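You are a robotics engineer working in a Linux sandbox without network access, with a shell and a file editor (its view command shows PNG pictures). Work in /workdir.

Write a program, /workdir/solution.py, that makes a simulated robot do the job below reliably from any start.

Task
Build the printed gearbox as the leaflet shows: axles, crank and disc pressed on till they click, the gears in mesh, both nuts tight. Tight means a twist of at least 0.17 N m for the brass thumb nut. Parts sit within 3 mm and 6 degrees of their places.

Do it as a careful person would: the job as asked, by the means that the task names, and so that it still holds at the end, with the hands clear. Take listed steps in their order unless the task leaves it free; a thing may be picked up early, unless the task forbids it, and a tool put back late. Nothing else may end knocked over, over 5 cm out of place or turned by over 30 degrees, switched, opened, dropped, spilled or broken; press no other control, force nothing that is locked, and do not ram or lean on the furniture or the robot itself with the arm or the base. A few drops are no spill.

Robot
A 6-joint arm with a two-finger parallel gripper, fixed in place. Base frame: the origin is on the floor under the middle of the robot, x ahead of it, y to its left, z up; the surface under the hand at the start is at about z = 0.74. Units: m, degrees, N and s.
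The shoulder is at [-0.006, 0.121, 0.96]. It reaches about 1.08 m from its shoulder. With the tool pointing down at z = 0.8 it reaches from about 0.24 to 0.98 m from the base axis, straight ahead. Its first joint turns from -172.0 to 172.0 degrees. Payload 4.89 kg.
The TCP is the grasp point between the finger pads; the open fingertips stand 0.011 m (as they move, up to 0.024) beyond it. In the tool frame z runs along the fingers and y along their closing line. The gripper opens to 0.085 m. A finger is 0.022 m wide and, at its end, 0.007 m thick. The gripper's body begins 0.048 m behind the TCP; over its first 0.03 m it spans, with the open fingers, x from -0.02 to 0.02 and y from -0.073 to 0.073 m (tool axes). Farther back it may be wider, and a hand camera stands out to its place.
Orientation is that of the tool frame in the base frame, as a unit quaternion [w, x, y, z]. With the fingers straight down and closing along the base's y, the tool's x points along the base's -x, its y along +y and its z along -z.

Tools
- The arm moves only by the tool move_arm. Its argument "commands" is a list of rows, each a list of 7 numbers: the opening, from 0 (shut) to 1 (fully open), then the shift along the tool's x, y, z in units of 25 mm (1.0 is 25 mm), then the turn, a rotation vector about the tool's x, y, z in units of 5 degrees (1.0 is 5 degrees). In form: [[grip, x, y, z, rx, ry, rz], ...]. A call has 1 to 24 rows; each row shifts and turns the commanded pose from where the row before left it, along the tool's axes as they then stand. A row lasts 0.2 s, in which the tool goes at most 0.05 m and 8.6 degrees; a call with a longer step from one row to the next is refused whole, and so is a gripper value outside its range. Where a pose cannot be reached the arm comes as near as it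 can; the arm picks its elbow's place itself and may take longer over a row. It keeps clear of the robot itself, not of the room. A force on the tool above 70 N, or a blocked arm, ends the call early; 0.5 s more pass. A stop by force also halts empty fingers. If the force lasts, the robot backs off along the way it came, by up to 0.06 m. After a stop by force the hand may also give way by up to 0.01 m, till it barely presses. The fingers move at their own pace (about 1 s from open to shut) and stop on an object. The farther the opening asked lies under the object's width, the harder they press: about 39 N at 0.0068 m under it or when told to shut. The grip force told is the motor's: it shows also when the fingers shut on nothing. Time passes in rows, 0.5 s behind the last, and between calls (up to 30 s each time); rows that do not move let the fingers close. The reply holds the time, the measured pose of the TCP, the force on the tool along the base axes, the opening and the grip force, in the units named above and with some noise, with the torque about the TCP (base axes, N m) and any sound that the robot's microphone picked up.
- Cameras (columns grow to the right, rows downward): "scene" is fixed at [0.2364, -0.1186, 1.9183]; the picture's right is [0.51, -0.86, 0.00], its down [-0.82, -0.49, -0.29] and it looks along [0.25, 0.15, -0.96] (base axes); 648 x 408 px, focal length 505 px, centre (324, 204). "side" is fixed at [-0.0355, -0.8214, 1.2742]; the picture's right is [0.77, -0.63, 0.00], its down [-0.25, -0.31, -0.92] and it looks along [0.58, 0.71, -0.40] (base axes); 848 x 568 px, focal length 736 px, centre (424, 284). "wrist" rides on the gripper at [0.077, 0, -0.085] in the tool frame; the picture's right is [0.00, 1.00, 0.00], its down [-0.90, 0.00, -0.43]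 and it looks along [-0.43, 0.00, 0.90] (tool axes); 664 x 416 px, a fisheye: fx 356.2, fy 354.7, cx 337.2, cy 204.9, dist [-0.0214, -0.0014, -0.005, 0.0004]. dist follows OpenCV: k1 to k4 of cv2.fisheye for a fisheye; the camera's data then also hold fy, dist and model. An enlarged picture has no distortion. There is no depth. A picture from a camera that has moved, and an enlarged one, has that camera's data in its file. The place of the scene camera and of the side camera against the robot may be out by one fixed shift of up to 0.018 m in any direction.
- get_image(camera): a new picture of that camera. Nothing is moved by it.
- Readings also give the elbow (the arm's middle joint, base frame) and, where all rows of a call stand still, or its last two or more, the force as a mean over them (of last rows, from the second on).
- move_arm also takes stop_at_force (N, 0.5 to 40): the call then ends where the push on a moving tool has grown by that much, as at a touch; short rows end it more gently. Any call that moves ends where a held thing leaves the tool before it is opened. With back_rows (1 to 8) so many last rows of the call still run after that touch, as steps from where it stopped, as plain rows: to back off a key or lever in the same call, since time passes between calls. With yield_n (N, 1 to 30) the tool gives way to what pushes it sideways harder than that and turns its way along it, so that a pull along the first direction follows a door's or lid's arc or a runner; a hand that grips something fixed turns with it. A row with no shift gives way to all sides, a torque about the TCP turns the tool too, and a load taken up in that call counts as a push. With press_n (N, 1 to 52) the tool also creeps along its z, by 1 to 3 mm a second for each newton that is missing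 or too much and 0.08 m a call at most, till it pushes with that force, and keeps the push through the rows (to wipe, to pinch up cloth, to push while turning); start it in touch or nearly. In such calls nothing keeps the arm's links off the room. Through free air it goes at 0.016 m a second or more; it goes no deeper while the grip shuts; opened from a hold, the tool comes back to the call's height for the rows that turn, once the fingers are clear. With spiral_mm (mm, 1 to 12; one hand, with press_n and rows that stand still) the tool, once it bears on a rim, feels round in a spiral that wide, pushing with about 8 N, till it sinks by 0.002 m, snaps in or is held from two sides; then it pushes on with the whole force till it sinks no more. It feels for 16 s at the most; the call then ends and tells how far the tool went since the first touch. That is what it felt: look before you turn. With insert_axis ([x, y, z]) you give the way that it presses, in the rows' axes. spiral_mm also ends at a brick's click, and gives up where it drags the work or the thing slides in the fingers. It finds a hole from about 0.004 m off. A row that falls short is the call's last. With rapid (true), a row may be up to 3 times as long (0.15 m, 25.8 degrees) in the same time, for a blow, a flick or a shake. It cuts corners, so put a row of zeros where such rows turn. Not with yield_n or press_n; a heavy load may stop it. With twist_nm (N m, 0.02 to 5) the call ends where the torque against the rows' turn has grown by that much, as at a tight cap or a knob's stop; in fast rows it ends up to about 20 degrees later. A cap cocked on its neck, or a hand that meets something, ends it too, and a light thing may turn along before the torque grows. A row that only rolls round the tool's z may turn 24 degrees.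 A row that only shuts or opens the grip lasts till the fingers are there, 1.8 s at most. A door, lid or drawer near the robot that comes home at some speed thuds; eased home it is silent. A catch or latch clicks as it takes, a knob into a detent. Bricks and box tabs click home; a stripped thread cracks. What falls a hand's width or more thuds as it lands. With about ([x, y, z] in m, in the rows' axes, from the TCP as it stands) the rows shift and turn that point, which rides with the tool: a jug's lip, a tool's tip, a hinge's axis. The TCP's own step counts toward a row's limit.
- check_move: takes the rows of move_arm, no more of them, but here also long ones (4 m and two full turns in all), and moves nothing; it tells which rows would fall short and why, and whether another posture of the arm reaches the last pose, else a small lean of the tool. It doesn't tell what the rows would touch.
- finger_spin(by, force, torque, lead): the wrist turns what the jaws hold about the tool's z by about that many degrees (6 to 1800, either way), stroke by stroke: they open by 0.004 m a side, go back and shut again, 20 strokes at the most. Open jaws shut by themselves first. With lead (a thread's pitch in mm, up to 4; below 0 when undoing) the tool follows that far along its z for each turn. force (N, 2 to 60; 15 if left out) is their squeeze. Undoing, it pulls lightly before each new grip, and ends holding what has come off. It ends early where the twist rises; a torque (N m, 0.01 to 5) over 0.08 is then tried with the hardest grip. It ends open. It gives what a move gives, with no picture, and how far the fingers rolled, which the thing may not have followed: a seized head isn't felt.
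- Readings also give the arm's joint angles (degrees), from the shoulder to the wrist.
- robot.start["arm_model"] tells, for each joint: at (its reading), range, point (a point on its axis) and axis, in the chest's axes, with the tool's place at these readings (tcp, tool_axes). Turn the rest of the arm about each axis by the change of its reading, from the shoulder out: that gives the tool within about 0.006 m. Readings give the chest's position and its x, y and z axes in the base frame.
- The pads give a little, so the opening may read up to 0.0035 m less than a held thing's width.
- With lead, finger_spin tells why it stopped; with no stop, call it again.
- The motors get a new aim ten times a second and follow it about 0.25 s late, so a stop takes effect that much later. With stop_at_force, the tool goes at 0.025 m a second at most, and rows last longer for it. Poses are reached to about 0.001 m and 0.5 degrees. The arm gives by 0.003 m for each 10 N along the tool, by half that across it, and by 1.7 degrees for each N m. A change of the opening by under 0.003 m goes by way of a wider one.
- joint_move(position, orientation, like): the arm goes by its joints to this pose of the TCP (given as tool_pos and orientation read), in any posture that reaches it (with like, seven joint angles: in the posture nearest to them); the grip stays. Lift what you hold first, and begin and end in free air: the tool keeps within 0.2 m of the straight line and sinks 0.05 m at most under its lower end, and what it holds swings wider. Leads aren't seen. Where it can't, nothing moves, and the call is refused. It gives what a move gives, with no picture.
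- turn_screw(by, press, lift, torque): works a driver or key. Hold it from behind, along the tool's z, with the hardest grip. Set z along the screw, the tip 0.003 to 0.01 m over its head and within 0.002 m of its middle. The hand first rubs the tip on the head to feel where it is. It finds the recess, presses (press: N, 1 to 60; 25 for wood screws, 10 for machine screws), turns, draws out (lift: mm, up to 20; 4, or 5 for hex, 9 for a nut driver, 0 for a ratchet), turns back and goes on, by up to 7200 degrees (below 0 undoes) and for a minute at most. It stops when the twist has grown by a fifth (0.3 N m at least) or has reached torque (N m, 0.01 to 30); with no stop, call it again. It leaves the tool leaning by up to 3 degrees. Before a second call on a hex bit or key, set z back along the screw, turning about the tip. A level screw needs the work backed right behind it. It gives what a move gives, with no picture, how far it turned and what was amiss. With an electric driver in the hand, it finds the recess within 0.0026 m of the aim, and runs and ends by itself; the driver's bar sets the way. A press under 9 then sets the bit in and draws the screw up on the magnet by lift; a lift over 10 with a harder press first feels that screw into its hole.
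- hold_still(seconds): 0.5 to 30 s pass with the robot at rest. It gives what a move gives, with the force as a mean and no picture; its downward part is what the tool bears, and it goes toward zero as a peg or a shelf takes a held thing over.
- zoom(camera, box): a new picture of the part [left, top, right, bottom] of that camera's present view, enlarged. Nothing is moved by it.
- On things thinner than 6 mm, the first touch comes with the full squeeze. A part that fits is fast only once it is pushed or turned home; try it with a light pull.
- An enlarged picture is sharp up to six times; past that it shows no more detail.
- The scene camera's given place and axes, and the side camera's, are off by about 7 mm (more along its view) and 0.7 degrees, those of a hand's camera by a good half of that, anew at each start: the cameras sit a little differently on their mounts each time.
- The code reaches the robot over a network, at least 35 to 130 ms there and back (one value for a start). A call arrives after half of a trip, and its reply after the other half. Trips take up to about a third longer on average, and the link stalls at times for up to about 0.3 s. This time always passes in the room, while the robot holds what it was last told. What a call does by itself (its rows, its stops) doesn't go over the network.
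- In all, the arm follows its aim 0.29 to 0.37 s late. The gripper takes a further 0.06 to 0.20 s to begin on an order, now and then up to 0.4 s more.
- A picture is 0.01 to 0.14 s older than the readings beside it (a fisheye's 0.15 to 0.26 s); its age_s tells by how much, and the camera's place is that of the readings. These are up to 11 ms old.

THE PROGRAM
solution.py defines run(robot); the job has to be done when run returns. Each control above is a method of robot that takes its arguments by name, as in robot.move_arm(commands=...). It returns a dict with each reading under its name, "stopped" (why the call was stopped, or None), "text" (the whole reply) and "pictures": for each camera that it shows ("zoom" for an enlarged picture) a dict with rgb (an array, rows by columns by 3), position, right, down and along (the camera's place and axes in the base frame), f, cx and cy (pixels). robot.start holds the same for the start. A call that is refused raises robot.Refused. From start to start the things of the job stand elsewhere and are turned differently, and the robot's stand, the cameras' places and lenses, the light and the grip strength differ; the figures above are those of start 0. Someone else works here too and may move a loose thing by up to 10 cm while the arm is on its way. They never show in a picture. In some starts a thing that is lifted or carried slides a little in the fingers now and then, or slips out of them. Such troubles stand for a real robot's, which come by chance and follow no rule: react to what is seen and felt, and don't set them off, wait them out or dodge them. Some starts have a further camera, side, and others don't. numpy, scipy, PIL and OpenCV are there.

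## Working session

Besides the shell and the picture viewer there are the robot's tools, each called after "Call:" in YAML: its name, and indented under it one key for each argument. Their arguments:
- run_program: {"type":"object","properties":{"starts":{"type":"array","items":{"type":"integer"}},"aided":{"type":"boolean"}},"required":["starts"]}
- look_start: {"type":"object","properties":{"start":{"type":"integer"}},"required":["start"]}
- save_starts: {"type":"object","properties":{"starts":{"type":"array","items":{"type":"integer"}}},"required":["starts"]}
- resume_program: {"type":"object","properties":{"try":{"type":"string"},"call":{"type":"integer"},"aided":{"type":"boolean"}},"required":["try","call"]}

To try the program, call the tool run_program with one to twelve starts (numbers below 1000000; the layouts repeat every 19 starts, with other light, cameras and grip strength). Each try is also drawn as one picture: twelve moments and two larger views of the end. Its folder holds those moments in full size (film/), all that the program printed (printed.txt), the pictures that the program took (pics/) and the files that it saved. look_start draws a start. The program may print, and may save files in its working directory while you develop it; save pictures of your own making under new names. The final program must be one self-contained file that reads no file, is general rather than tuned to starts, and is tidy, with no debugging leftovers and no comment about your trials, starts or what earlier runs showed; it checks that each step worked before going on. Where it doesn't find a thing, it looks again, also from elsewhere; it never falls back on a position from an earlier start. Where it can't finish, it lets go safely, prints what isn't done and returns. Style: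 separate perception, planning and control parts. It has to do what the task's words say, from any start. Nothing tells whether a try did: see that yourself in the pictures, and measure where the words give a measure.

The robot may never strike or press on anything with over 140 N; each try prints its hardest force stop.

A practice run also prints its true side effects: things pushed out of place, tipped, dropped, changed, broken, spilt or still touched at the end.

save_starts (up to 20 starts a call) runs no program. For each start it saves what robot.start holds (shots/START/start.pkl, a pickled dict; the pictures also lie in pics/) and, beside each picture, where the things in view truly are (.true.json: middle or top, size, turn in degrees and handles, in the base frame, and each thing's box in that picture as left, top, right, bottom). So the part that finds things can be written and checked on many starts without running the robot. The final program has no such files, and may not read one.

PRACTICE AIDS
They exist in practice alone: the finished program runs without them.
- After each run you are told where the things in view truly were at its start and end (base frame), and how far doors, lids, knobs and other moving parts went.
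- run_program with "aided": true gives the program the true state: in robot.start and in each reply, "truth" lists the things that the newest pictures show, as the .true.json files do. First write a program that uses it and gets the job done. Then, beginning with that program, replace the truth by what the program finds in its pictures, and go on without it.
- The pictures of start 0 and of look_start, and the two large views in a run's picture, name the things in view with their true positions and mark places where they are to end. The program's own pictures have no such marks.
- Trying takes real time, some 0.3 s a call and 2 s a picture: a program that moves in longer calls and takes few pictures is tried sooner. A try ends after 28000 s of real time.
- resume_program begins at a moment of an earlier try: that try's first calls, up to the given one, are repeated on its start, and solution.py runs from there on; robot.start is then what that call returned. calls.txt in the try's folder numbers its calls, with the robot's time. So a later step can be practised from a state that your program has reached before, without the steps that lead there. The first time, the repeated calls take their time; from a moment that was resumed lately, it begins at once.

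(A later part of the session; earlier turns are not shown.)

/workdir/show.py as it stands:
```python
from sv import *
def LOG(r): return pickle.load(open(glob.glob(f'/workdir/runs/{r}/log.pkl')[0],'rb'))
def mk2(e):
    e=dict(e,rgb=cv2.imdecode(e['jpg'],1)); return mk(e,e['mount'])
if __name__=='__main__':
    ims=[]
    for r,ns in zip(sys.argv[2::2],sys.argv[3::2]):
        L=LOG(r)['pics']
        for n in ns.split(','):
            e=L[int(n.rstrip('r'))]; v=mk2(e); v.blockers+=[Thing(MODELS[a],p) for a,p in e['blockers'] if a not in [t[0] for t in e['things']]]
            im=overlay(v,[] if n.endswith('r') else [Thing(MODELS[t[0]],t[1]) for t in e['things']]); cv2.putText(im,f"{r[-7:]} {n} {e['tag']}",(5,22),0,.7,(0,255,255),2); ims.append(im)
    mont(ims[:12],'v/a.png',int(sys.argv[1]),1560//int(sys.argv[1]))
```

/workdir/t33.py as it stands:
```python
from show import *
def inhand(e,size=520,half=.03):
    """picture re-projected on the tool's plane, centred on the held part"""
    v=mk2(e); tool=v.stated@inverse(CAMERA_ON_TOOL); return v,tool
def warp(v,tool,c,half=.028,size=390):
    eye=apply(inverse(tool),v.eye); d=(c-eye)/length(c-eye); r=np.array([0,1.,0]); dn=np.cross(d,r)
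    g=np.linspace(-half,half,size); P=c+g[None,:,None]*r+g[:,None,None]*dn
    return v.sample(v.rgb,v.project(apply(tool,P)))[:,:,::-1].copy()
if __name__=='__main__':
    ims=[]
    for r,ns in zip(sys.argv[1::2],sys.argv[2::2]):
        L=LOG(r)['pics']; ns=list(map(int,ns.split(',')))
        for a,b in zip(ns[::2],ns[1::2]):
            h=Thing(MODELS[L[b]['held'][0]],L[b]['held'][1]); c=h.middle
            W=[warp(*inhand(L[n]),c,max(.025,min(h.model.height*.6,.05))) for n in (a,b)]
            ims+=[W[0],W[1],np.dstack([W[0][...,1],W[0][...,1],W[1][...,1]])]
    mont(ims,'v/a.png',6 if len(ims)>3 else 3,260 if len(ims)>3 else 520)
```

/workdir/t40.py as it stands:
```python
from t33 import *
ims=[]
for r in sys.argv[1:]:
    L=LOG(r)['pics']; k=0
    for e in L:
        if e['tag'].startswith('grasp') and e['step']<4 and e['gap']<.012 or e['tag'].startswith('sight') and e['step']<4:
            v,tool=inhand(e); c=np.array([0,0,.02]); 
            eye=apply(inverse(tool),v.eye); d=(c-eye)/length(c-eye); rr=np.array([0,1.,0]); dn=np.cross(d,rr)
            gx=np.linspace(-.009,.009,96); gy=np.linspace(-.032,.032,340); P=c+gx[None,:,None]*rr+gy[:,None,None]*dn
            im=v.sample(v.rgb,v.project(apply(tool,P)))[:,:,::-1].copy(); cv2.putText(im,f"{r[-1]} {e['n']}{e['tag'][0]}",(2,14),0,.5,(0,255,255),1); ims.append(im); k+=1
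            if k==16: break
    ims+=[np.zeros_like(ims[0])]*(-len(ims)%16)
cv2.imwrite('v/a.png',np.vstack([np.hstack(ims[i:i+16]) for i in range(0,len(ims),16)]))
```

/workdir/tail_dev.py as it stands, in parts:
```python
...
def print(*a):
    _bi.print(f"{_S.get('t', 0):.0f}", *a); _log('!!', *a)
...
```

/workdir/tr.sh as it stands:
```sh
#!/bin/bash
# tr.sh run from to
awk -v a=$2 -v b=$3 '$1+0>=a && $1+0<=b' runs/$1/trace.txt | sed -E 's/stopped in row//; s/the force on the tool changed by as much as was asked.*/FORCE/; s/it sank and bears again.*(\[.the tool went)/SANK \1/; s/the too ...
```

View /workdir/v/a.png

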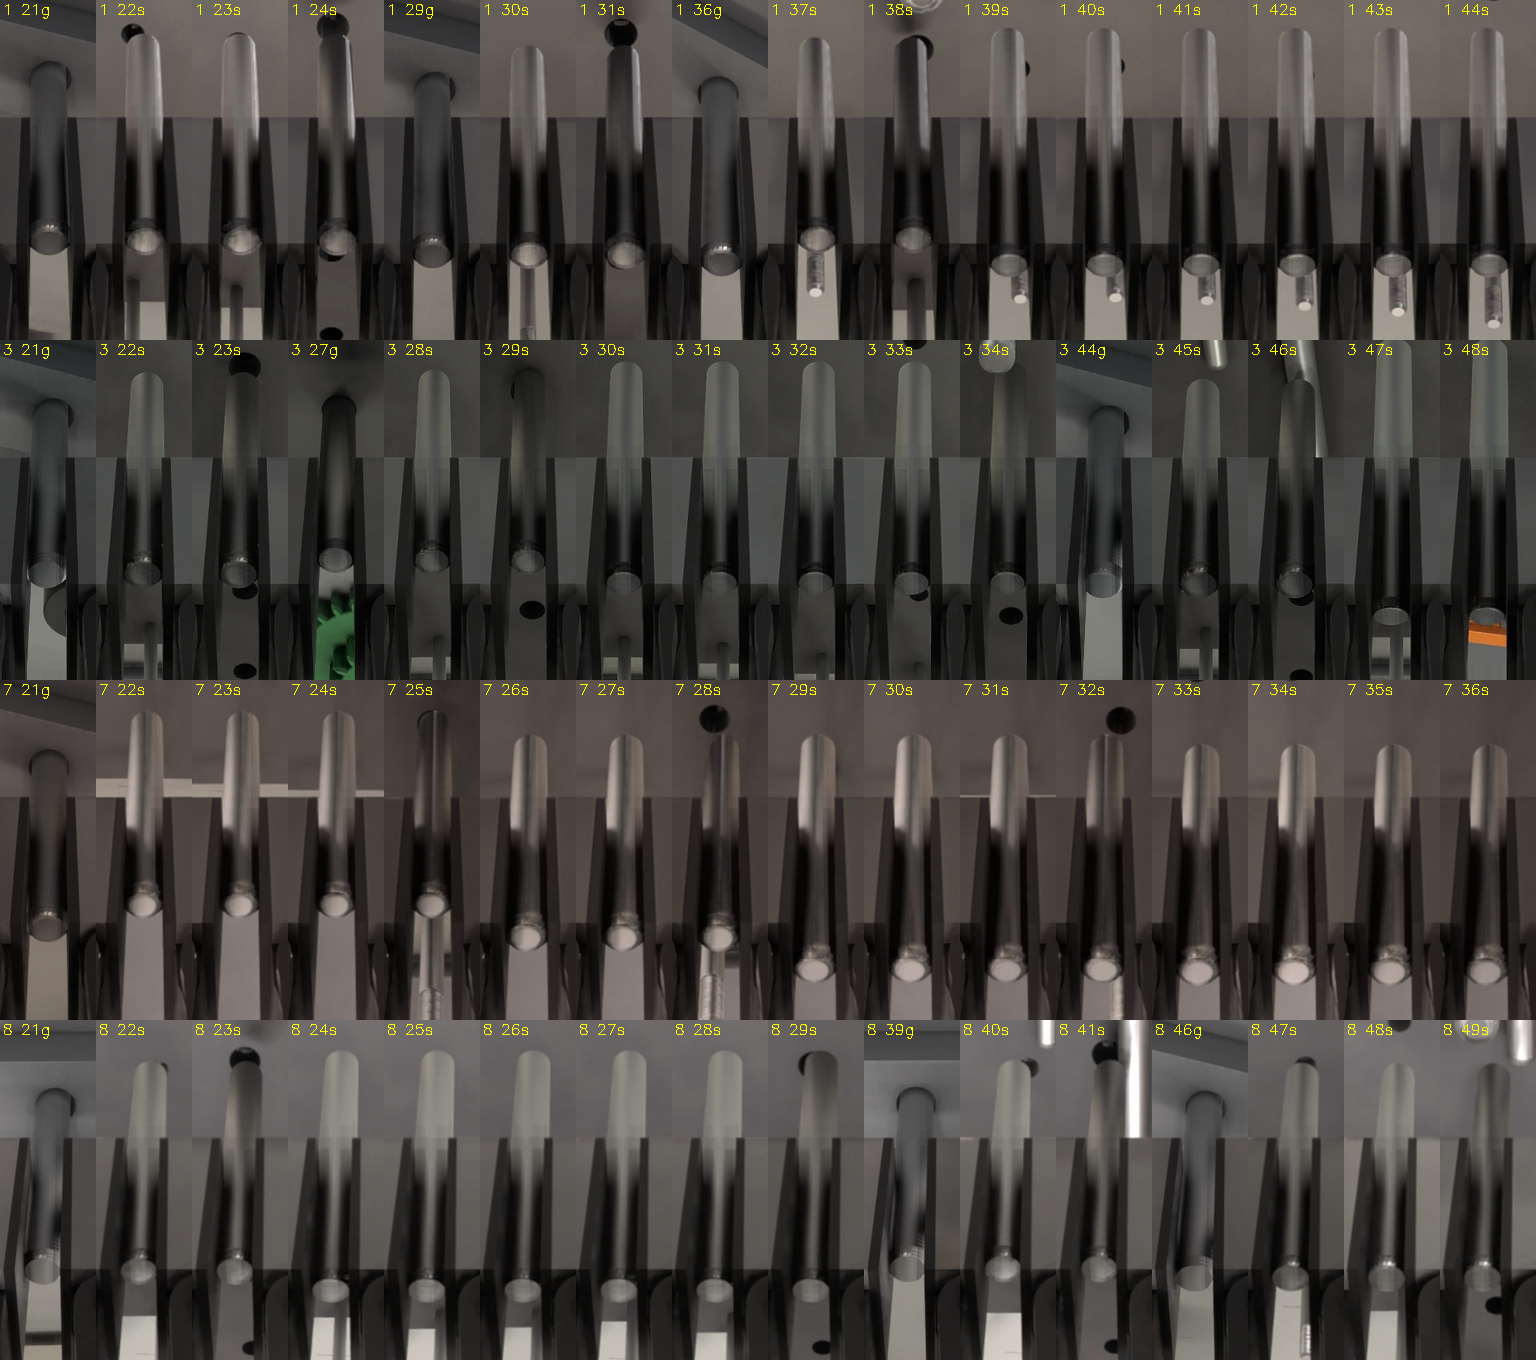

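```bash
cd /workdir; for r in 012_start0 012_start2 012_start3 012_start4; do echo == $r; grep "in hand\|!!" runs/$r/trace.txt | sed -E 's/ +/ /g' | grep -v "moved \[ *-*0\.[0-9]* *-*0\.[0-9]* *-*0\.[0-9]* *\]" | cut -c1-120 ; done; ./tr.sh 014_start7 117 182 200
```

```text
== 012_start0
 574.8 !! the pillar at x = -104 mm: there is no way to its place
 576.8 !! the pillar at x = -104 mm: there is no way to its place
 578.0 !! the pillar at x = -104 mm: there is no way to its place
 579.2 !! the pillar at x = -104 mm: there is no way to its place
 580.4 !! the pillar at x = -104 mm: there is no way to its place
 581.6 !! the pillar at x = -104 mm: there is no way to its place
 582.8 !! the pillar at x = -104 mm: there is no way to its place
 584.0 !! the pillar at x = -104 mm: there is no way to its place
 603.1 !! Not done: the pillar at x = -104 mm, the pillar at x = 104 mm, the medium spacer at x = -19 mm, the short spac
== 012_start2
 121.0 in hand axle SLID moved [-4. 0.1 9.2] tilt 3.2 m 0.70 (was 0.77)
 143.5 !! the axle at x = -58 mm: it did not click
 162.9 !! the axle at x = -58 mm: it did not click
 167.7 in hand axle SLID moved [-1. -0.1 -6.9] tilt 7.3 m 0.78 (was 0.55)
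 184.7 !! the axle at x = -58 mm: it did not click
 206.7 !! the axle at x = -58 mm: it did not click
 211.7 in hand axle SLID moved [ -2.2 0. -11.2] tilt 2.5 m 0.78 (was 0.61)
 225.9 !! the axle at x = -58 mm: it did not click
 230.7 in hand axle SLID moved [-12.5 -0.2 -11.8] tilt 12.4 m 0.77 (was 0.69)
 233.2 in hand axle moved [ 1. -0. -0.] tilt 0.0 m 0.72 (was 0.77)
 235.6 in hand axle moved [1.2 0.1 0. ] tilt 0.0 m 0.70 (was 0.72)
 252.6 !! the axle at x = -58 mm: it did not click
 257.3 in hand axle moved [1. 0.3 0. ] tilt 0.0 m 0.59 (was 0.70)
 259.8 in hand axle SLID moved [4.5 0.1 6.9] tilt 7.1 m 0.61 (was 0.59)
 272.3 !! the axle at x = -58 mm: it did not click
 297.5 !! the axle at x = -58 mm: it did not click
 318.9 !! Not done: the axle at x = -58 mm, the axle at x = -19 mm, the axle at x = 19 mm, the axle at x = 58 mm, the sh
== 012_start3
 645.5 in hand medium spacer SLID moved [-0.3 0.1 -2.3] tilt 0.1 m 0.79 (was 0.81)
 719.2 in hand bridge bar SLID moved [0. 0. 1.5] tilt 0.0 m 0.91 (was 0.90)
 956.8 in hand thumb nut SLID moved [-4.7 -0.1 7.8] tilt 2.1 m 0.61 (was 0.75)
 1018.0 !! the thumb nut at x = 104 mm: it did not come tight
 1110.7 !! the thumb nut at x = 104 mm: no thumb nut was found
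 1194.4 !! the thumb nut at x = 104 mm: no thumb nut was found
 1278.4 !! the thumb nut at x = 104 mm: no thumb nut was found
 1363.1 !! the thumb nut at x = 104 mm: no thumb nut was found
 1446.0 !! the thumb nut at x = 104 mm: no thumb nut was found
 1666.3 !! the thumb nut at x = 104 mm: no thumb nut was found
 1751.7 !! the thumb nut at x = 104 mm: no thumb nut was found
 1763.5 !! Not done: the thumb nut at x = 104 mm, the crank at x = -58 mm, the disc at x = 58 mm
== 012_start4
 153.8 in hand axle SLID moved [-2.2 -0.4 5.9] tilt 2.4 m 0.79 (was 0.71)
 185.8 !! the axle at x = -19 mm: it did not click
 190.6 in hand axle SLID moved [-6.6 0.4 -8.3] tilt 15.7 m 0.58 (was 0.86)
 193.8 in hand axle SLID moved [ 1.6 0.1 -2.6] tilt 5.6 m 0.66 (was 0.58)
 210.2 !! the axle at x = -19 mm: it did not click
 215.0 in hand axle SLID moved [-12.4 -0.1 -3.8] tilt 0.0 m 0.62 (was 0.66)
 231.6 !! the axle at x = -19 mm: it did not click
 253.0 !! the axle at x = -19 mm: it did not click
 276.9 !! the axle at x = -19 mm: it did not click
 295.9 !! the axle at x = -19 mm: it did not click
 317.4 !! the axle at x = -19 mm: it did not click
 339.0 !! the axle at x = -19 mm: it did not click
 360.0 !! Not done: the axle at x = -19 mm, the axle at x = 19 mm, the axle at x = 58 mm, the short spacer at x = -19 mm
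 117.2 set_fingers<grasp [666.2 314.5 813.1] F [-0.2, 0.6, 0.6] Mz -0.01 gap 0.0077 23.4 
 117.2 pic 21 grasp<fetch
 117.2 refit axle [667.1 314.2 745. ] yaw 0.0 tilt 0.0 m 0.83 moved [ 1.1 -0.1 0. ]
 119.1 lift<fetch [667. 313.8 844.6] held@[-220.2 94. 15.2] F [-0.7, -0.9, -0.3] Mz 0.02 gap 0.0077 23.5 
 123.7 travel<line_up [565.9 155. 909.7] held@[-58.4 -0.4 80.3] F [0.5, -0.3, -0.4] Mz 0.02 gap 0.0077 23.4 
 123.7 pic 22 sight<line_up
 123.7 in hand axle SLID moved [-3.1 0.1 -2. ] tilt 0.0 m 0.59 (was 0.83)
 123.7 base True base [564.7 97.5 739. ] yaw -92.3 tilt 0.0 m 0.88
 126.8 travel<line_up [566.4 154.3 907. ] held@[-60.6 -0. 79.6] F [-0.2, 0.1, -0.7] Mz 0.03 gap 0.0077 23.5 
 126.8 pic 23 sight<line_up
 126.8 in hand axle moved [-0.5 -0. 0. ] tilt 0.0 m 0.60 (was 0.59)
 126.8 base True base [564.7 97.5 739. ] yaw -92.3 tilt 0.0 m 0.88
 129.6 travel<line_up [566.5 151.9 906.1] held@[-58.7 0.2 78.7] F [-0.5, 0.2, -0.3] Mz -0.03 gap 0.0077 23.7 
 129.6 pic 24 sight<line_up
 129.6 in hand axle moved [-0.2 -0. 0. ] tilt 0.0 m 0.61 (was 0.60)
 129.6 base True base [564.6 97.1 739. ] yaw -92.3 tilt 0.0 m 0.90
 131.8 sink<line_up [566.2 150.9 844.6] held@[-58.3 0. 17.2] F [-0.6, 0.6, -1.0] Mz -0.02 gap 0.0077 23.7 
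 131.8 pic 25 sight<line_up
 131.8 in hand axle SLID moved [-2.9 0.1 -2. ] tilt 0.0 m 0.61 (was 0.61)
 131.8 base True base [564.9 97. 739. ] yaw -92.3 tilt 0.0 m 0.86
 133.9 sink<line_up [567.1 147.6 841.3] held@[-58. 0.6 15.9] F [-0.5, -0.4, 0.0] Mz -0.02 gap 0.0077 23.3 
 135.4 sink<line_up [567.1 147.6 836.9] held@[-58. 0.6 11.5] F [0.1, -0.2, 0.5] Mz -0.03 gap 0.0077 23.9 
 136.8 sink<line_up [567.2 147.7 840.3] held@[-57.8 0.3 14.9] F [-0.6, 0.1, -0.4] Mz 0.02 gap 0.0077 24.1 
 138.1 sink<line_up [566.4 147.2 835.9] held@[-57.3 -0.5 10.5] F [-0.6, 0.0, -2.0] Mz 0.02 gap 0.0077 24.0 
 139.4 sink<line_up [566.6 148.7 840.2] held@[-58.8 -0.3 14.8] F [-0.4, -0.3, -0.6] Mz 0.03 gap 0.0077 24.1 
 140.8 sink<line_up [566.4 147.2 837. ] held@[-57.3 -0.5 11.6] F [0.2, 0.1, -0.5] Mz 0.03 gap 0.0077 23.5 
 142.2 lower [566.6 147.8 835.5] held@[-57.9 -0.3 10.1] F [0.9, 0.4, 0.8] Mz 0.0 gap 0.0077 23.4 4: FORCE
 159.6 lower [566.8 145.1 832.8] held@[-55.8 0.7 7.4] F [1.9, -0.3, 6.0] Mz 0.04 gap 0.0077 23.8 [': [0.0004, -0.0026, -0.0027]'] 
 161.0 lower [566.9 145.4 831.6] held@[-55.8 0.5 6.2] F [-0.3, -0.1, -0.6] Mz 0.0 gap 0.0077 24.0 4: FORCE
 178.3 lower [566.6 143.1 828.6] held@[-53.7 0.3 3.2] F [2.0, -0.2, 6.4] Mz 0.02 gap 0.0077 24.3 [': [0.0008, -0.0026, -0.0021]'] 
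 179.7 lower [566.1 142.8 827.6] held@[-53.5 -0.4 2.2] F [-0.1, 0.0, 0.0] Mz 0.04 gap 0.0077 23.6 3: FORCE
 179.7 !! the axle at x = -58 mm: it stuck 16 mm above its place
 181.8 rise<withdraw [566.9 142. 906.5] held@[-52.5 0. 81.1] F [-0.5, -0.4, 0.0] Mz 0.04 gap 0.0077 23.5 
```

```bash
cd /workdir; python t40.py 012_start2 012_start4 014_start2 014_start9; ./tr.sh 012_start2 110 146 200; ./tr.sh 012_start4 146 187 200
```

```text
 110.7 travel<grasp [759.5 255.4 847.6] F [0.0, -0.4, 0.2] Mz 0.01 gap 0.0226 0.2 
 110.7 pic 20 grasp<fetch
 110.7 refit axle [758.7 255.6 744.5] yaw 0.0 tilt 0.0 m 0.81 moved [-0. 0.1 0. ]
 113.3 grasp<fetch [758.3 255.4 812.9] F [-0.9, -0.7, 0.1] Mz 0.0 gap 0.0226 0.0 
 114.9 set_fingers<grasp [758.3 255.4 813. ] F [0.5, 1.0, 0.3] Mz -0.02 gap 0.0081 25.8 
 114.9 pic 21 grasp<fetch
 114.9 refit axle [760. 255.1 744.5] yaw 0.0 tilt 0.0 m 0.77 moved [ 1.2 -0.2 0. ]
 116.7 lift<fetch [758.5 256.2 842.3] held@[212.7 198.6 13.3] F [-0.7, -0.2, -0.3] Mz 0.0 gap 0.0081 25.8 
 121.0 travel<line_up [486.3 63.6 907.6] held@[-56.8 1.5 78.6] F [-1.0, -0.1, -0.4] Mz 0.01 gap 0.0081 25.7 
 121.0 pic 22 sight<line_up
 121.0 in hand axle SLID moved [-4. 0.1 9.2] tilt 3.2 m 0.70 (was 0.77)
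 121.0 base True base [544. 60.6 738.5] yaw -0.9 tilt 0.0 m 0.88
 123.9 travel<line_up [476.9 62.8 917.6] held@[-58.2 1.1 79.7] F [0.1, -0.4, -0.9] Mz 0.01 gap 0.0081 25.8 
 123.9 pic 23 sight<line_up
 123.9 in hand axle moved [-0. 0. 0.] tilt 0.1 m 0.72 (was 0.70)
 123.9 base True base [544.4 60.4 738.5] yaw -1.0 tilt 0.0 m 0.84
 126.3 sink<line_up [477.6 61.5 854.1] held@[-57.3 -0.1 16.3] F [0.1, -0.4, -0.2] Mz 0.0 gap 0.0081 25.6 
 126.3 pic 24 sight<line_up
 126.3 in hand axle moved [-0.1 -0. -0. ] tilt 0.0 m 0.73 (was 0.72)
 126.3 base True base [544.1 60.6 738.5] yaw -1.1 tilt 0.0 m 0.68
 128.5 sink<line_up [476.5 61.7 847.9] held@[-58. -0.5 10.1] F [-0.1, 0.3, -1.0] Mz -0.02 gap 0.0081 25.9 
 129.8 sink<line_up [476.9 62.6 844.6] held@[-57.6 0.6 6.8] F [0.6, 0.1, -0.7] Mz 0.03 gap 0.0081 25.7 
 131.2 sink<line_up [476. 63.1 847.6] held@[-58.7 0.4 9.8] F [0.4, -0.1, 0.7] Mz 0.01 gap 0.0081 25.7 
 132.5 sink<line_up [476.1 63.3 844.3] held@[-58.6 0.6 6.5] F [0.3, 0.3, 0.1] Mz 0.01 gap 0.0081 26.1 
 133.9 sink<line_up [476.2 63.1 848.6] held@[-58.5 0.4 10.8] F [-0.9, -0.9, 0.1] Mz 0.02 gap 0.0081 26.0 
 135.2 sink<line_up [475.9 62.3 844.4] held@[-58.8 -0.4 6.6] F [0.1, 0.3, -0.3] Mz 0.01 gap 0.0081 25.4 
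 137.8 lower [476.3 61.6 829. ] held@[-58.4 -1.1 -8.8] F [1.3, 0.8, 0.9] Mz -0.01 gap 0.0081 25.6 10: FORCE
 139.3 press_home [476.7 61.6 828.7] held@[-57.7 -1.2 -9.1] F [-0.8, 0.9, 12.7] Mz -0.03 gap 0.0081 25.7 
 140.9 press_home [477.5 61.8 827.8] held@[-56.5 -1. -9.9] F [0.3, -0.8, 19.3] Mz 0.04 gap 0.0075 25.8 
 142.4 press_home [477.7 61.4 819.9] held@[-56.3 -1.1 -17.8] F [1.1, -0.4, 15.0] Mz 0.01 gap 0.0075 25.9 
 143.5 ease<press_home [477.4 61.4 820. ] held@[-56.8 -0.9 -17.8] F [2.1, -0.5, 5.5] Mz -0.02 gap 0.0075 25.4 
 143.5 !! the axle at x = -58 mm: it did not click
 145.9 rise<withdraw [476.2 60.5 914.8] held@[-58.6 -1.7 77. ] F [0.7, -0.2, 0.1] Mz 0.0 gap 0.0075 25.6 
 146.1 grasp<fetch [766.5 325.5 814. ] F [0.5, -0.3, 0.4] Mz -0.06 gap 0.0224 0.1 
 147.8 set_fingers<grasp [766.6 325.2 814.1] F [-0.2, -1.0, 0.1] Mz -0.02 gap 0.008 21.0 
 147.8 pic 28 grasp<fetch
 147.8 refit axle [766.2 326. 745.4] yaw 0.0 tilt 0.0 m 0.71 moved [-0.1 0.6 0. ]
 149.7 lift<fetch [766. 325.7 843.1] held@[231.2 193.4 13.1] F [-0.8, 1.2, 0.6] Mz 0.03 gap 0.008 22.1 
 153.8 travel<line_up [559.1 87. 911.8] held@[-20.2 0.9 81.8] F [-0.1, 0.2, -1.2] Mz 0.01 gap 0.008 22.1 
 153.8 pic 29 sight<line_up
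 153.8 in hand axle SLID moved [-2.2 -0.4 5.9] tilt 2.4 m 0.79 (was 0.71)
 153.8 base True base [578.4 90.3 739.4] yaw 11.6 tilt 0.0 m 0.85
 156.1 sink<line_up [555.8 84. 852.5] held@[-18.7 -1.2 16.6] F [-0.2, 0.1, 0.1] Mz 0.0 gap 0.008 21.7 
 156.1 pic 30 sight<line_up
 156.1 in hand axle moved [-0.1 -0. 0. ] tilt 0.0 m 0.86 (was 0.79)
 156.1 base True base [578.6 90.6 739.4] yaw 11.7 tilt 0.0 m 0.81
 158.1 sink<line_up [555. 85.3 846.4] held@[-19.4 0. 10.5] F [-0.3, 0.4, -0.9] Mz 0.0 gap 0.008 21.6 
 159.4 sink<line_up [555.2 85. 842.5] held@[-19.2 -0.3 6.6] F [0.2, -1.3, -0.8] Mz 0.05 gap 0.008 21.9 
 161.8 lower [555. 85.4 829.9] held@[-19.3 0.1 -6. ] F [0.2, -0.2, 0.8] Mz 0.01 gap 0.008 22.0 9: FORCE
 179.0 lower [558.1 84.7 826.6] held@[-16.4 -0.9 -9.2] F [-1.3, 2.5, 6.6] Mz -0.01 gap 0.008 21.5 [': [0.0031, -0.0006, -0.0033]']
 180.3 lower [558.2 85.2 826.4] held@[-16.1 -0.7 -9.4] F [-0.2, 0.4, 0.8] Mz 0.0 gap 0.008 21.8 3: FORCE
 181.8 press_home [558.5 85.1 825.7] held@[-15.5 -0.9 -10.1] F [0.2, 1.1, 13.8] Mz -0.01 gap 0.008 21.3 
 183.2 press_home [558. 84.7 820.9] held@[-15.9 -1.2 -14.9] F [0.1, 1.5, 14.6] Mz 0.03 gap 0.008 21.9 
 184.7 press_home [557.8 84.7 806.1] held@[-16.1 -1.2 -29.7] F [0.9, 1.4, 10.5] Mz -0.04 gap 0.008 22.0 
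 185.8 ease<press_home [557.6 85. 806.3] held@[-16.5 -1.4 -29.5] F [0.4, -1.2, 5.0] Mz -0.05 gap 0.008 21.8 
 185.8 !! the axle at x = -19 mm: it did not click
```

View /workdir/v/a.png

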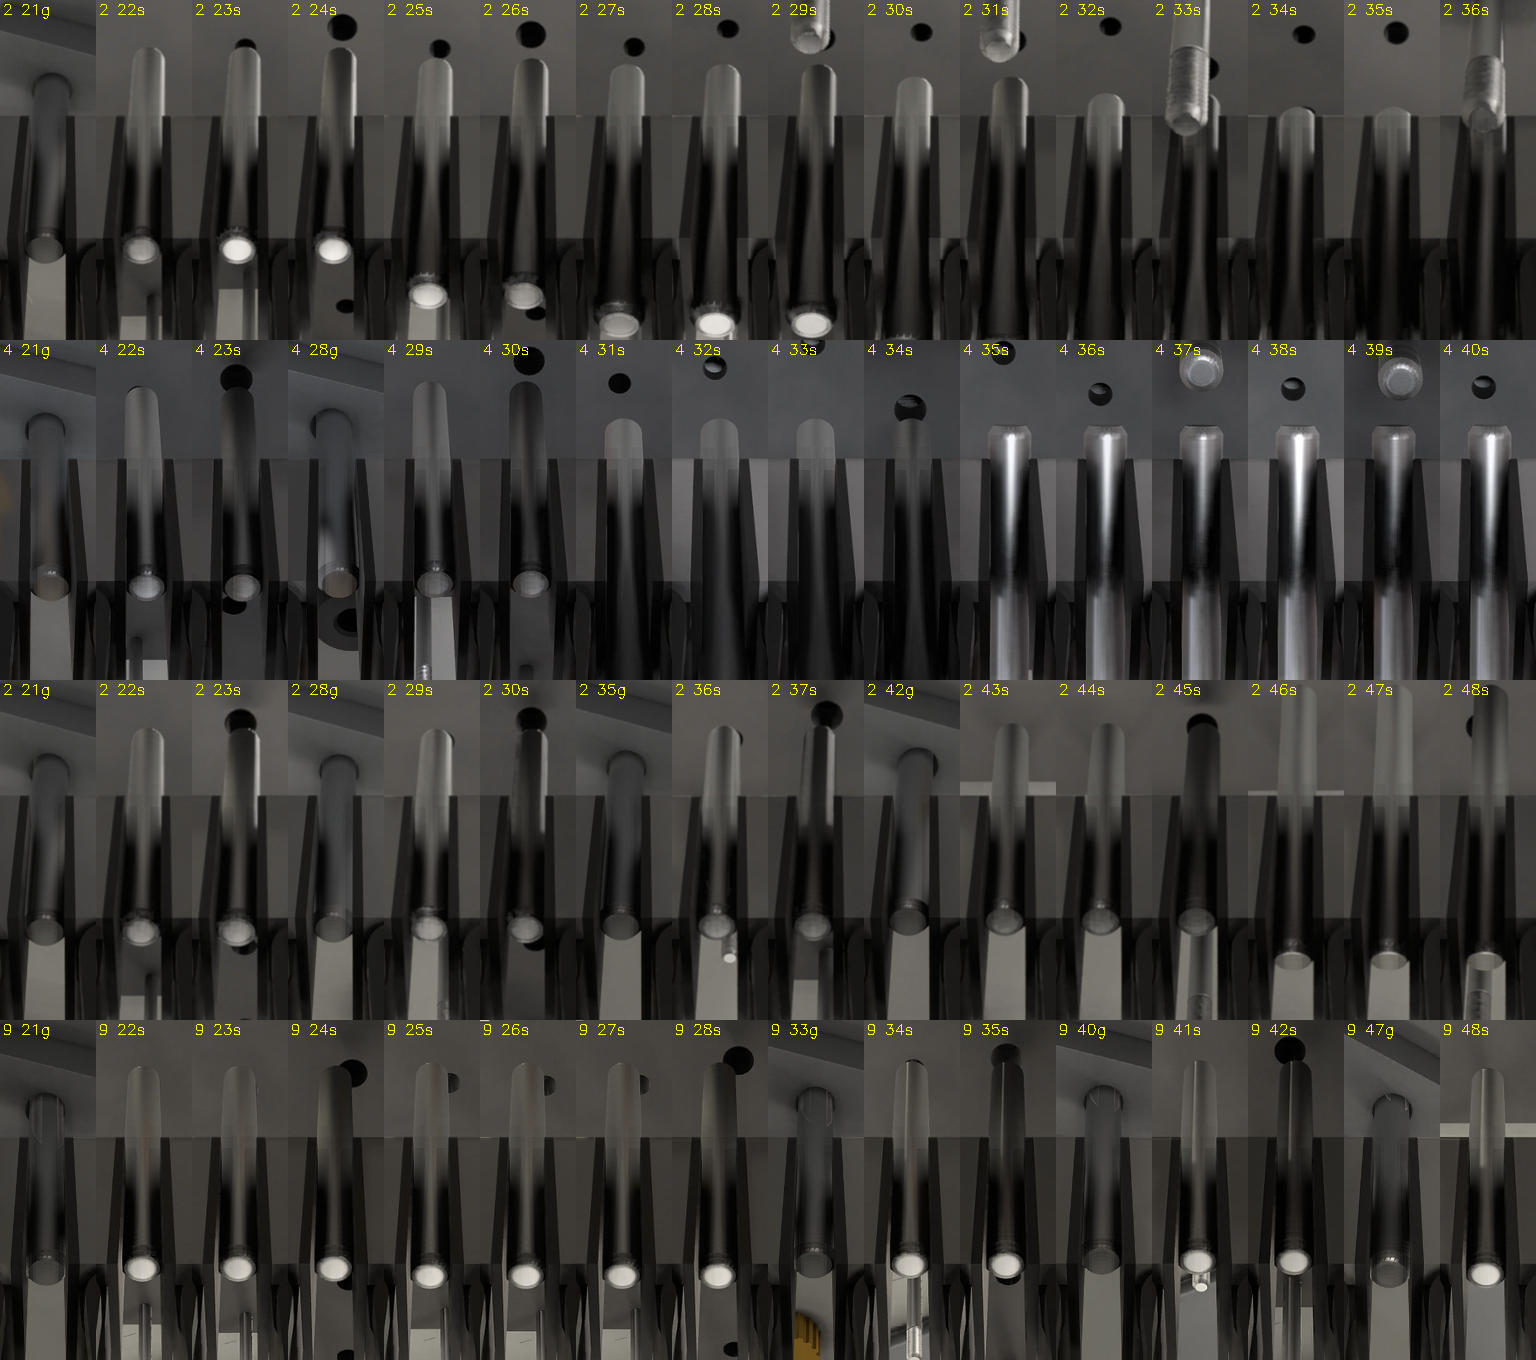

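```bash
cd /workdir; grep -B8 "in hand.*SLID" runs/012_start3/trace.txt | grep "pic\|SLID" | cut -c1-130; grep -B12 "in hand.*SLID" runs/012_start3/trace.txt | grep "pic.*grasp"; ./tr.sh 014_start9 112 200 200
```

```text
  601.5    pic 98 sight<line_up
  604.1    pic 99 sight<line_up
  604.1  in hand pillar SLID moved [-0.2 -0.1  0.3] tilt 0.0 m 0.83 (was 0.76)
  639.8    pic 104 grasp<fetch
  645.5    pic 105 sight<line_up
  645.5  in hand medium spacer SLID moved [-0.3  0.1 -2.3] tilt 0.1 m 0.79 (was 0.81)
  713.0    pic 116 grasp<fetch
  719.2    pic 117 sight<line_up
  719.2  in hand bridge bar SLID moved [0.  0.  1.5] tilt 0.0 m 0.91 (was 0.90)
  949.4    pic 128 grasp<fetch
  956.8    pic 129 sight<line_up
  956.8  in hand thumb nut SLID moved [-4.7 -0.1  7.8] tilt 2.1 m 0.61 (was 0.75)
  594.5    pic 97 grasp<fetch
  635.9    pic 103 grasp<fetch
  639.8    pic 104 grasp<fetch
  709.4    pic 115 grasp<fetch
  713.0    pic 116 grasp<fetch
  945.7    pic 127 grasp<fetch
  949.4    pic 128 grasp<fetch
 113.2 set_fingers<grasp [663.8 265.6 813.2] F [0.6, -0.2, -0.8] Mz -0.02 gap 0.0076 40.8 
 113.2 pic 21 grasp<fetch
 113.2 refit axle [665.1 267.5 744.7] yaw 0.0 tilt 0.0 m 0.68 moved [0.8 2. 0. ]
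 115.1 lift<fetch [663.6 266.6 843.9] held@[266.9 -43.7 14.5] F [0.5, -0.4, -0.1] Mz 0.0 gap 0.0076 40.8 
 119.6 travel<line_up [477. -0.1 907.9] held@[-56.2 1.5 78.5] F [1.2, -0.2, -0.7] Mz -0.03 gap 0.0076 40.5 
 119.6 pic 22 sight<line_up
 119.6 in hand axle SLID moved [-3.4 0.7 -2.2] tilt 0.0 m 0.36 (was 0.68)
 119.6 base True base [503.4 51.9 738.7] yaw 62.6 tilt 0.0 m 0.79
 122.7 travel<line_up [476.3 -6.5 907.9] held@[-59.1 -0.1 80.7] F [-0.3, 0.1, 0.5] Mz 0.0 gap 0.0076 41.4 
 122.7 pic 23 sight<line_up
 122.7 in hand axle moved [-0.2 -0. -0. ] tilt 0.0 m 0.33 (was 0.36)
 122.7 base True base [503.5 51.8 738.7] yaw 62.6 tilt 0.0 m 0.86
 124.9 sink<line_up [476.7 -7.7 844. ] held@[-59.4 -1.5 16.8] F [-0.7, 0.1, -0.2] Mz -0.01 gap 0.0076 41.0 
 124.9 pic 24 sight<line_up
 124.9 in hand axle moved [ 0.4 0.1 -0. ] tilt 0.0 m 0.43 (was 0.33)
 124.9 base True base [503.6 51.9 738.7] yaw 62.6 tilt 0.0 m 0.75
 126.5 sink<line_up [476.5 -5.5 840.2] held@[-58.1 -0.2 13. ] F [-0.1, 0.4, -0.6] Mz 0.04 gap 0.0076 40.8 
 128.0 sink<line_up [477.2 -4.9 835.1] held@[-57.3 -0.5 7.9] F [-0.1, -0.4, -1.1] Mz 0.02 gap 0.0076 40.6 
 129.3 sink<line_up [477.3 -5.2 837.8] held@[-58. -0.6 10.6] F [0.1, -0.9, 0.0] Mz 0.0 gap 0.0076 41.1 
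 130.7 sink<line_up [476.5 -5.7 834.4] held@[-58.8 -0.1 7.2] F [0.0, 0.3, -0.6] Mz -0.03 gap 0.0076 40.8 
 132.0 sink<line_up [476.3 -5.9 839.9] held@[-58.5 0.2 12.7] F [-0.4, -0.4, 0.5] Mz 0.01 gap 0.0076 40.8 
 133.3 sink<line_up [477.7 -5.8 836. ] held@[-57.9 -1. 8.8] F [-0.2, 1.2, -0.2] Mz -0.05 gap 0.0076 40.7 
 134.8 lower [476.6 -5.9 830.4] held@[-58.5 -0.1 3.2] F [0.2, -1.0, 0.6] Mz 0.02 gap 0.0076 40.6 5: FORCE
 152.2 lower [479.5 -4.6 829.6] held@[-56. -2. 2.4] F [-2.5, 2.3, 9.8] Mz -0.03 gap 0.0076 41.2 [': [0.0028, 0.0013, -0.0006]'] 
 153.5 lower [480.3 -4.9 829.8] held@[-55.8 -2.7 2.7] F [0.9, -0.2, 0.7] Mz 0.02 gap 0.0076 40.6 4: FORCE
 170.8 lower [483.1 -4.4 828.9] held@[-53.9 -5.3 1.8] F [-0.7, 3.9, 7.9] Mz 0.0 gap 0.0076 41.0 [': [0.0031, 0.0004, -0.0006]'] 
 172.1 lower [483.7 -4.4 829.1] held@[-54.1 -5.5 1.9] F [-0.2, 1.0, 0.7] Mz -0.01 gap 0.0076 40.8 4: FORCE
 172.1 !! the axle at x = -58 mm: it stuck 16 mm above its place
 174.2 rise<withdraw [482.7 -5.1 906.9] held@[-55.3 -4.8 79.7] F [-0.8, -0.4, -0.1] Mz 0.01 gap 0.0076 41.1 
 176.6 travel<line_up [481.4 -5.1 907.1] held@[-55.9 -3.7 79.9] F [-0.7, 0.9, -0.4] Mz 0.04 gap 0.0076 41.6 
 176.6 pic 25 sight<line_up
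 176.6 in hand axle moved [ 0.2 -0.1 0. ] tilt 0.0 m 0.38 (was 0.43)
 176.6 base True base [503.6 52. 738.7] yaw 62.6 tilt 0.0 m 0.82
 179.3 travel<line_up [480.4 -5.1 906.8] held@[-56.9 -3.6 79.6] F [0.4, -1.1, -0.2] Mz 0.0 gap 0.0076 40.7 
 179.3 pic 26 sight<line_up
 179.3 in hand axle moved [-0.1 0. 0. ] tilt 0.0 m 0.39 (was 0.38)
 179.3 base True base [503.2 51.6 738.7] yaw 62.6 tilt 0.0 m 0.80
 181.8 travel<line_up [478.8 -5.2 906.4] held@[-56.6 -2.5 79.2] F [-0.3, -0.9, -0.3] Mz -0.01 gap 0.0076 41.0 
 181.8 pic 27 sight<line_up
 181.8 in hand axle moved [ 0.1 -0. -0. ] tilt 0.0 m 0.36 (was 0.39)
 181.8 base True base [503.3 51.9 738.7] yaw 62.6 tilt 0.0 m 0.79
 184.0 sink<line_up [479. -5.2 844.1] held@[-56.8 -2.4 16.9] F [-0.1, -0.7, -0.5] Mz 0.0 gap 0.0076 40.6 
 184.0 pic 28 sight<line_up
 184.0 in hand axle moved [0.6 0. 0. ] tilt 0.0 m 0.33 (was 0.36)
 184.0 base True base [503.4 51.8 738.7] yaw 62.6 tilt 0.0 m 0.78
 185.6 sink<line_up [479. -4.9 839.4] held@[-57.2 -2.1 12.2] F [0.8, 0.0, 0.3] Mz -0.01 gap 0.0076 40.9 
 187.0 sink<line_up [477.7 -4.5 835.7] held@[-57.4 -0.8 8.5] F [0.2, -0.8, -0.3] Mz -0.02 gap 0.0076 40.8 
 188.3 sink<line_up [477.8 -4. 840.3] held@[-56.9 -0.6 13.1] F [-0.1, -0.2, 0.6] Mz -0.02 gap 0.0076 40.8 
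 189.6 sink<line_up [477.8 -4.4 836.4] held@[-57.8 -0.7 9.2] F [0.4, -0.2, -0.3] Mz 0.02 gap 0.0076 41.2 
 191.0 sink<line_up [477.4 -4.2 840.1] held@[-57.8 -0.2 12.9] F [0.2, 0.5, -0.1] Mz 0.01 gap 0.0076 41.1 
 192.3 sink<line_up [476.7 -5. 836.9] held@[-58.3 -0.1 9.7] F [-1.4, -0.5, -0.3] Mz -0.02 gap 0.0076 41.1 
 194.1 lower [477. -4.9 829.1] held@[-58.1 -0.3 1.9] F [-0.6, -0.7, 0.7] Mz 0.0 gap 0.0076 40.8 6: FORCE
```

```bash
cd /workdir; python t33.py 012_start3 104,105,116,117,128,129,97,98; python - <<'E'
import cv2
a=cv2.imread('/workdir/v/a.png'); print(a.shape)
E
```

```text
(520, 1560, 3)
```

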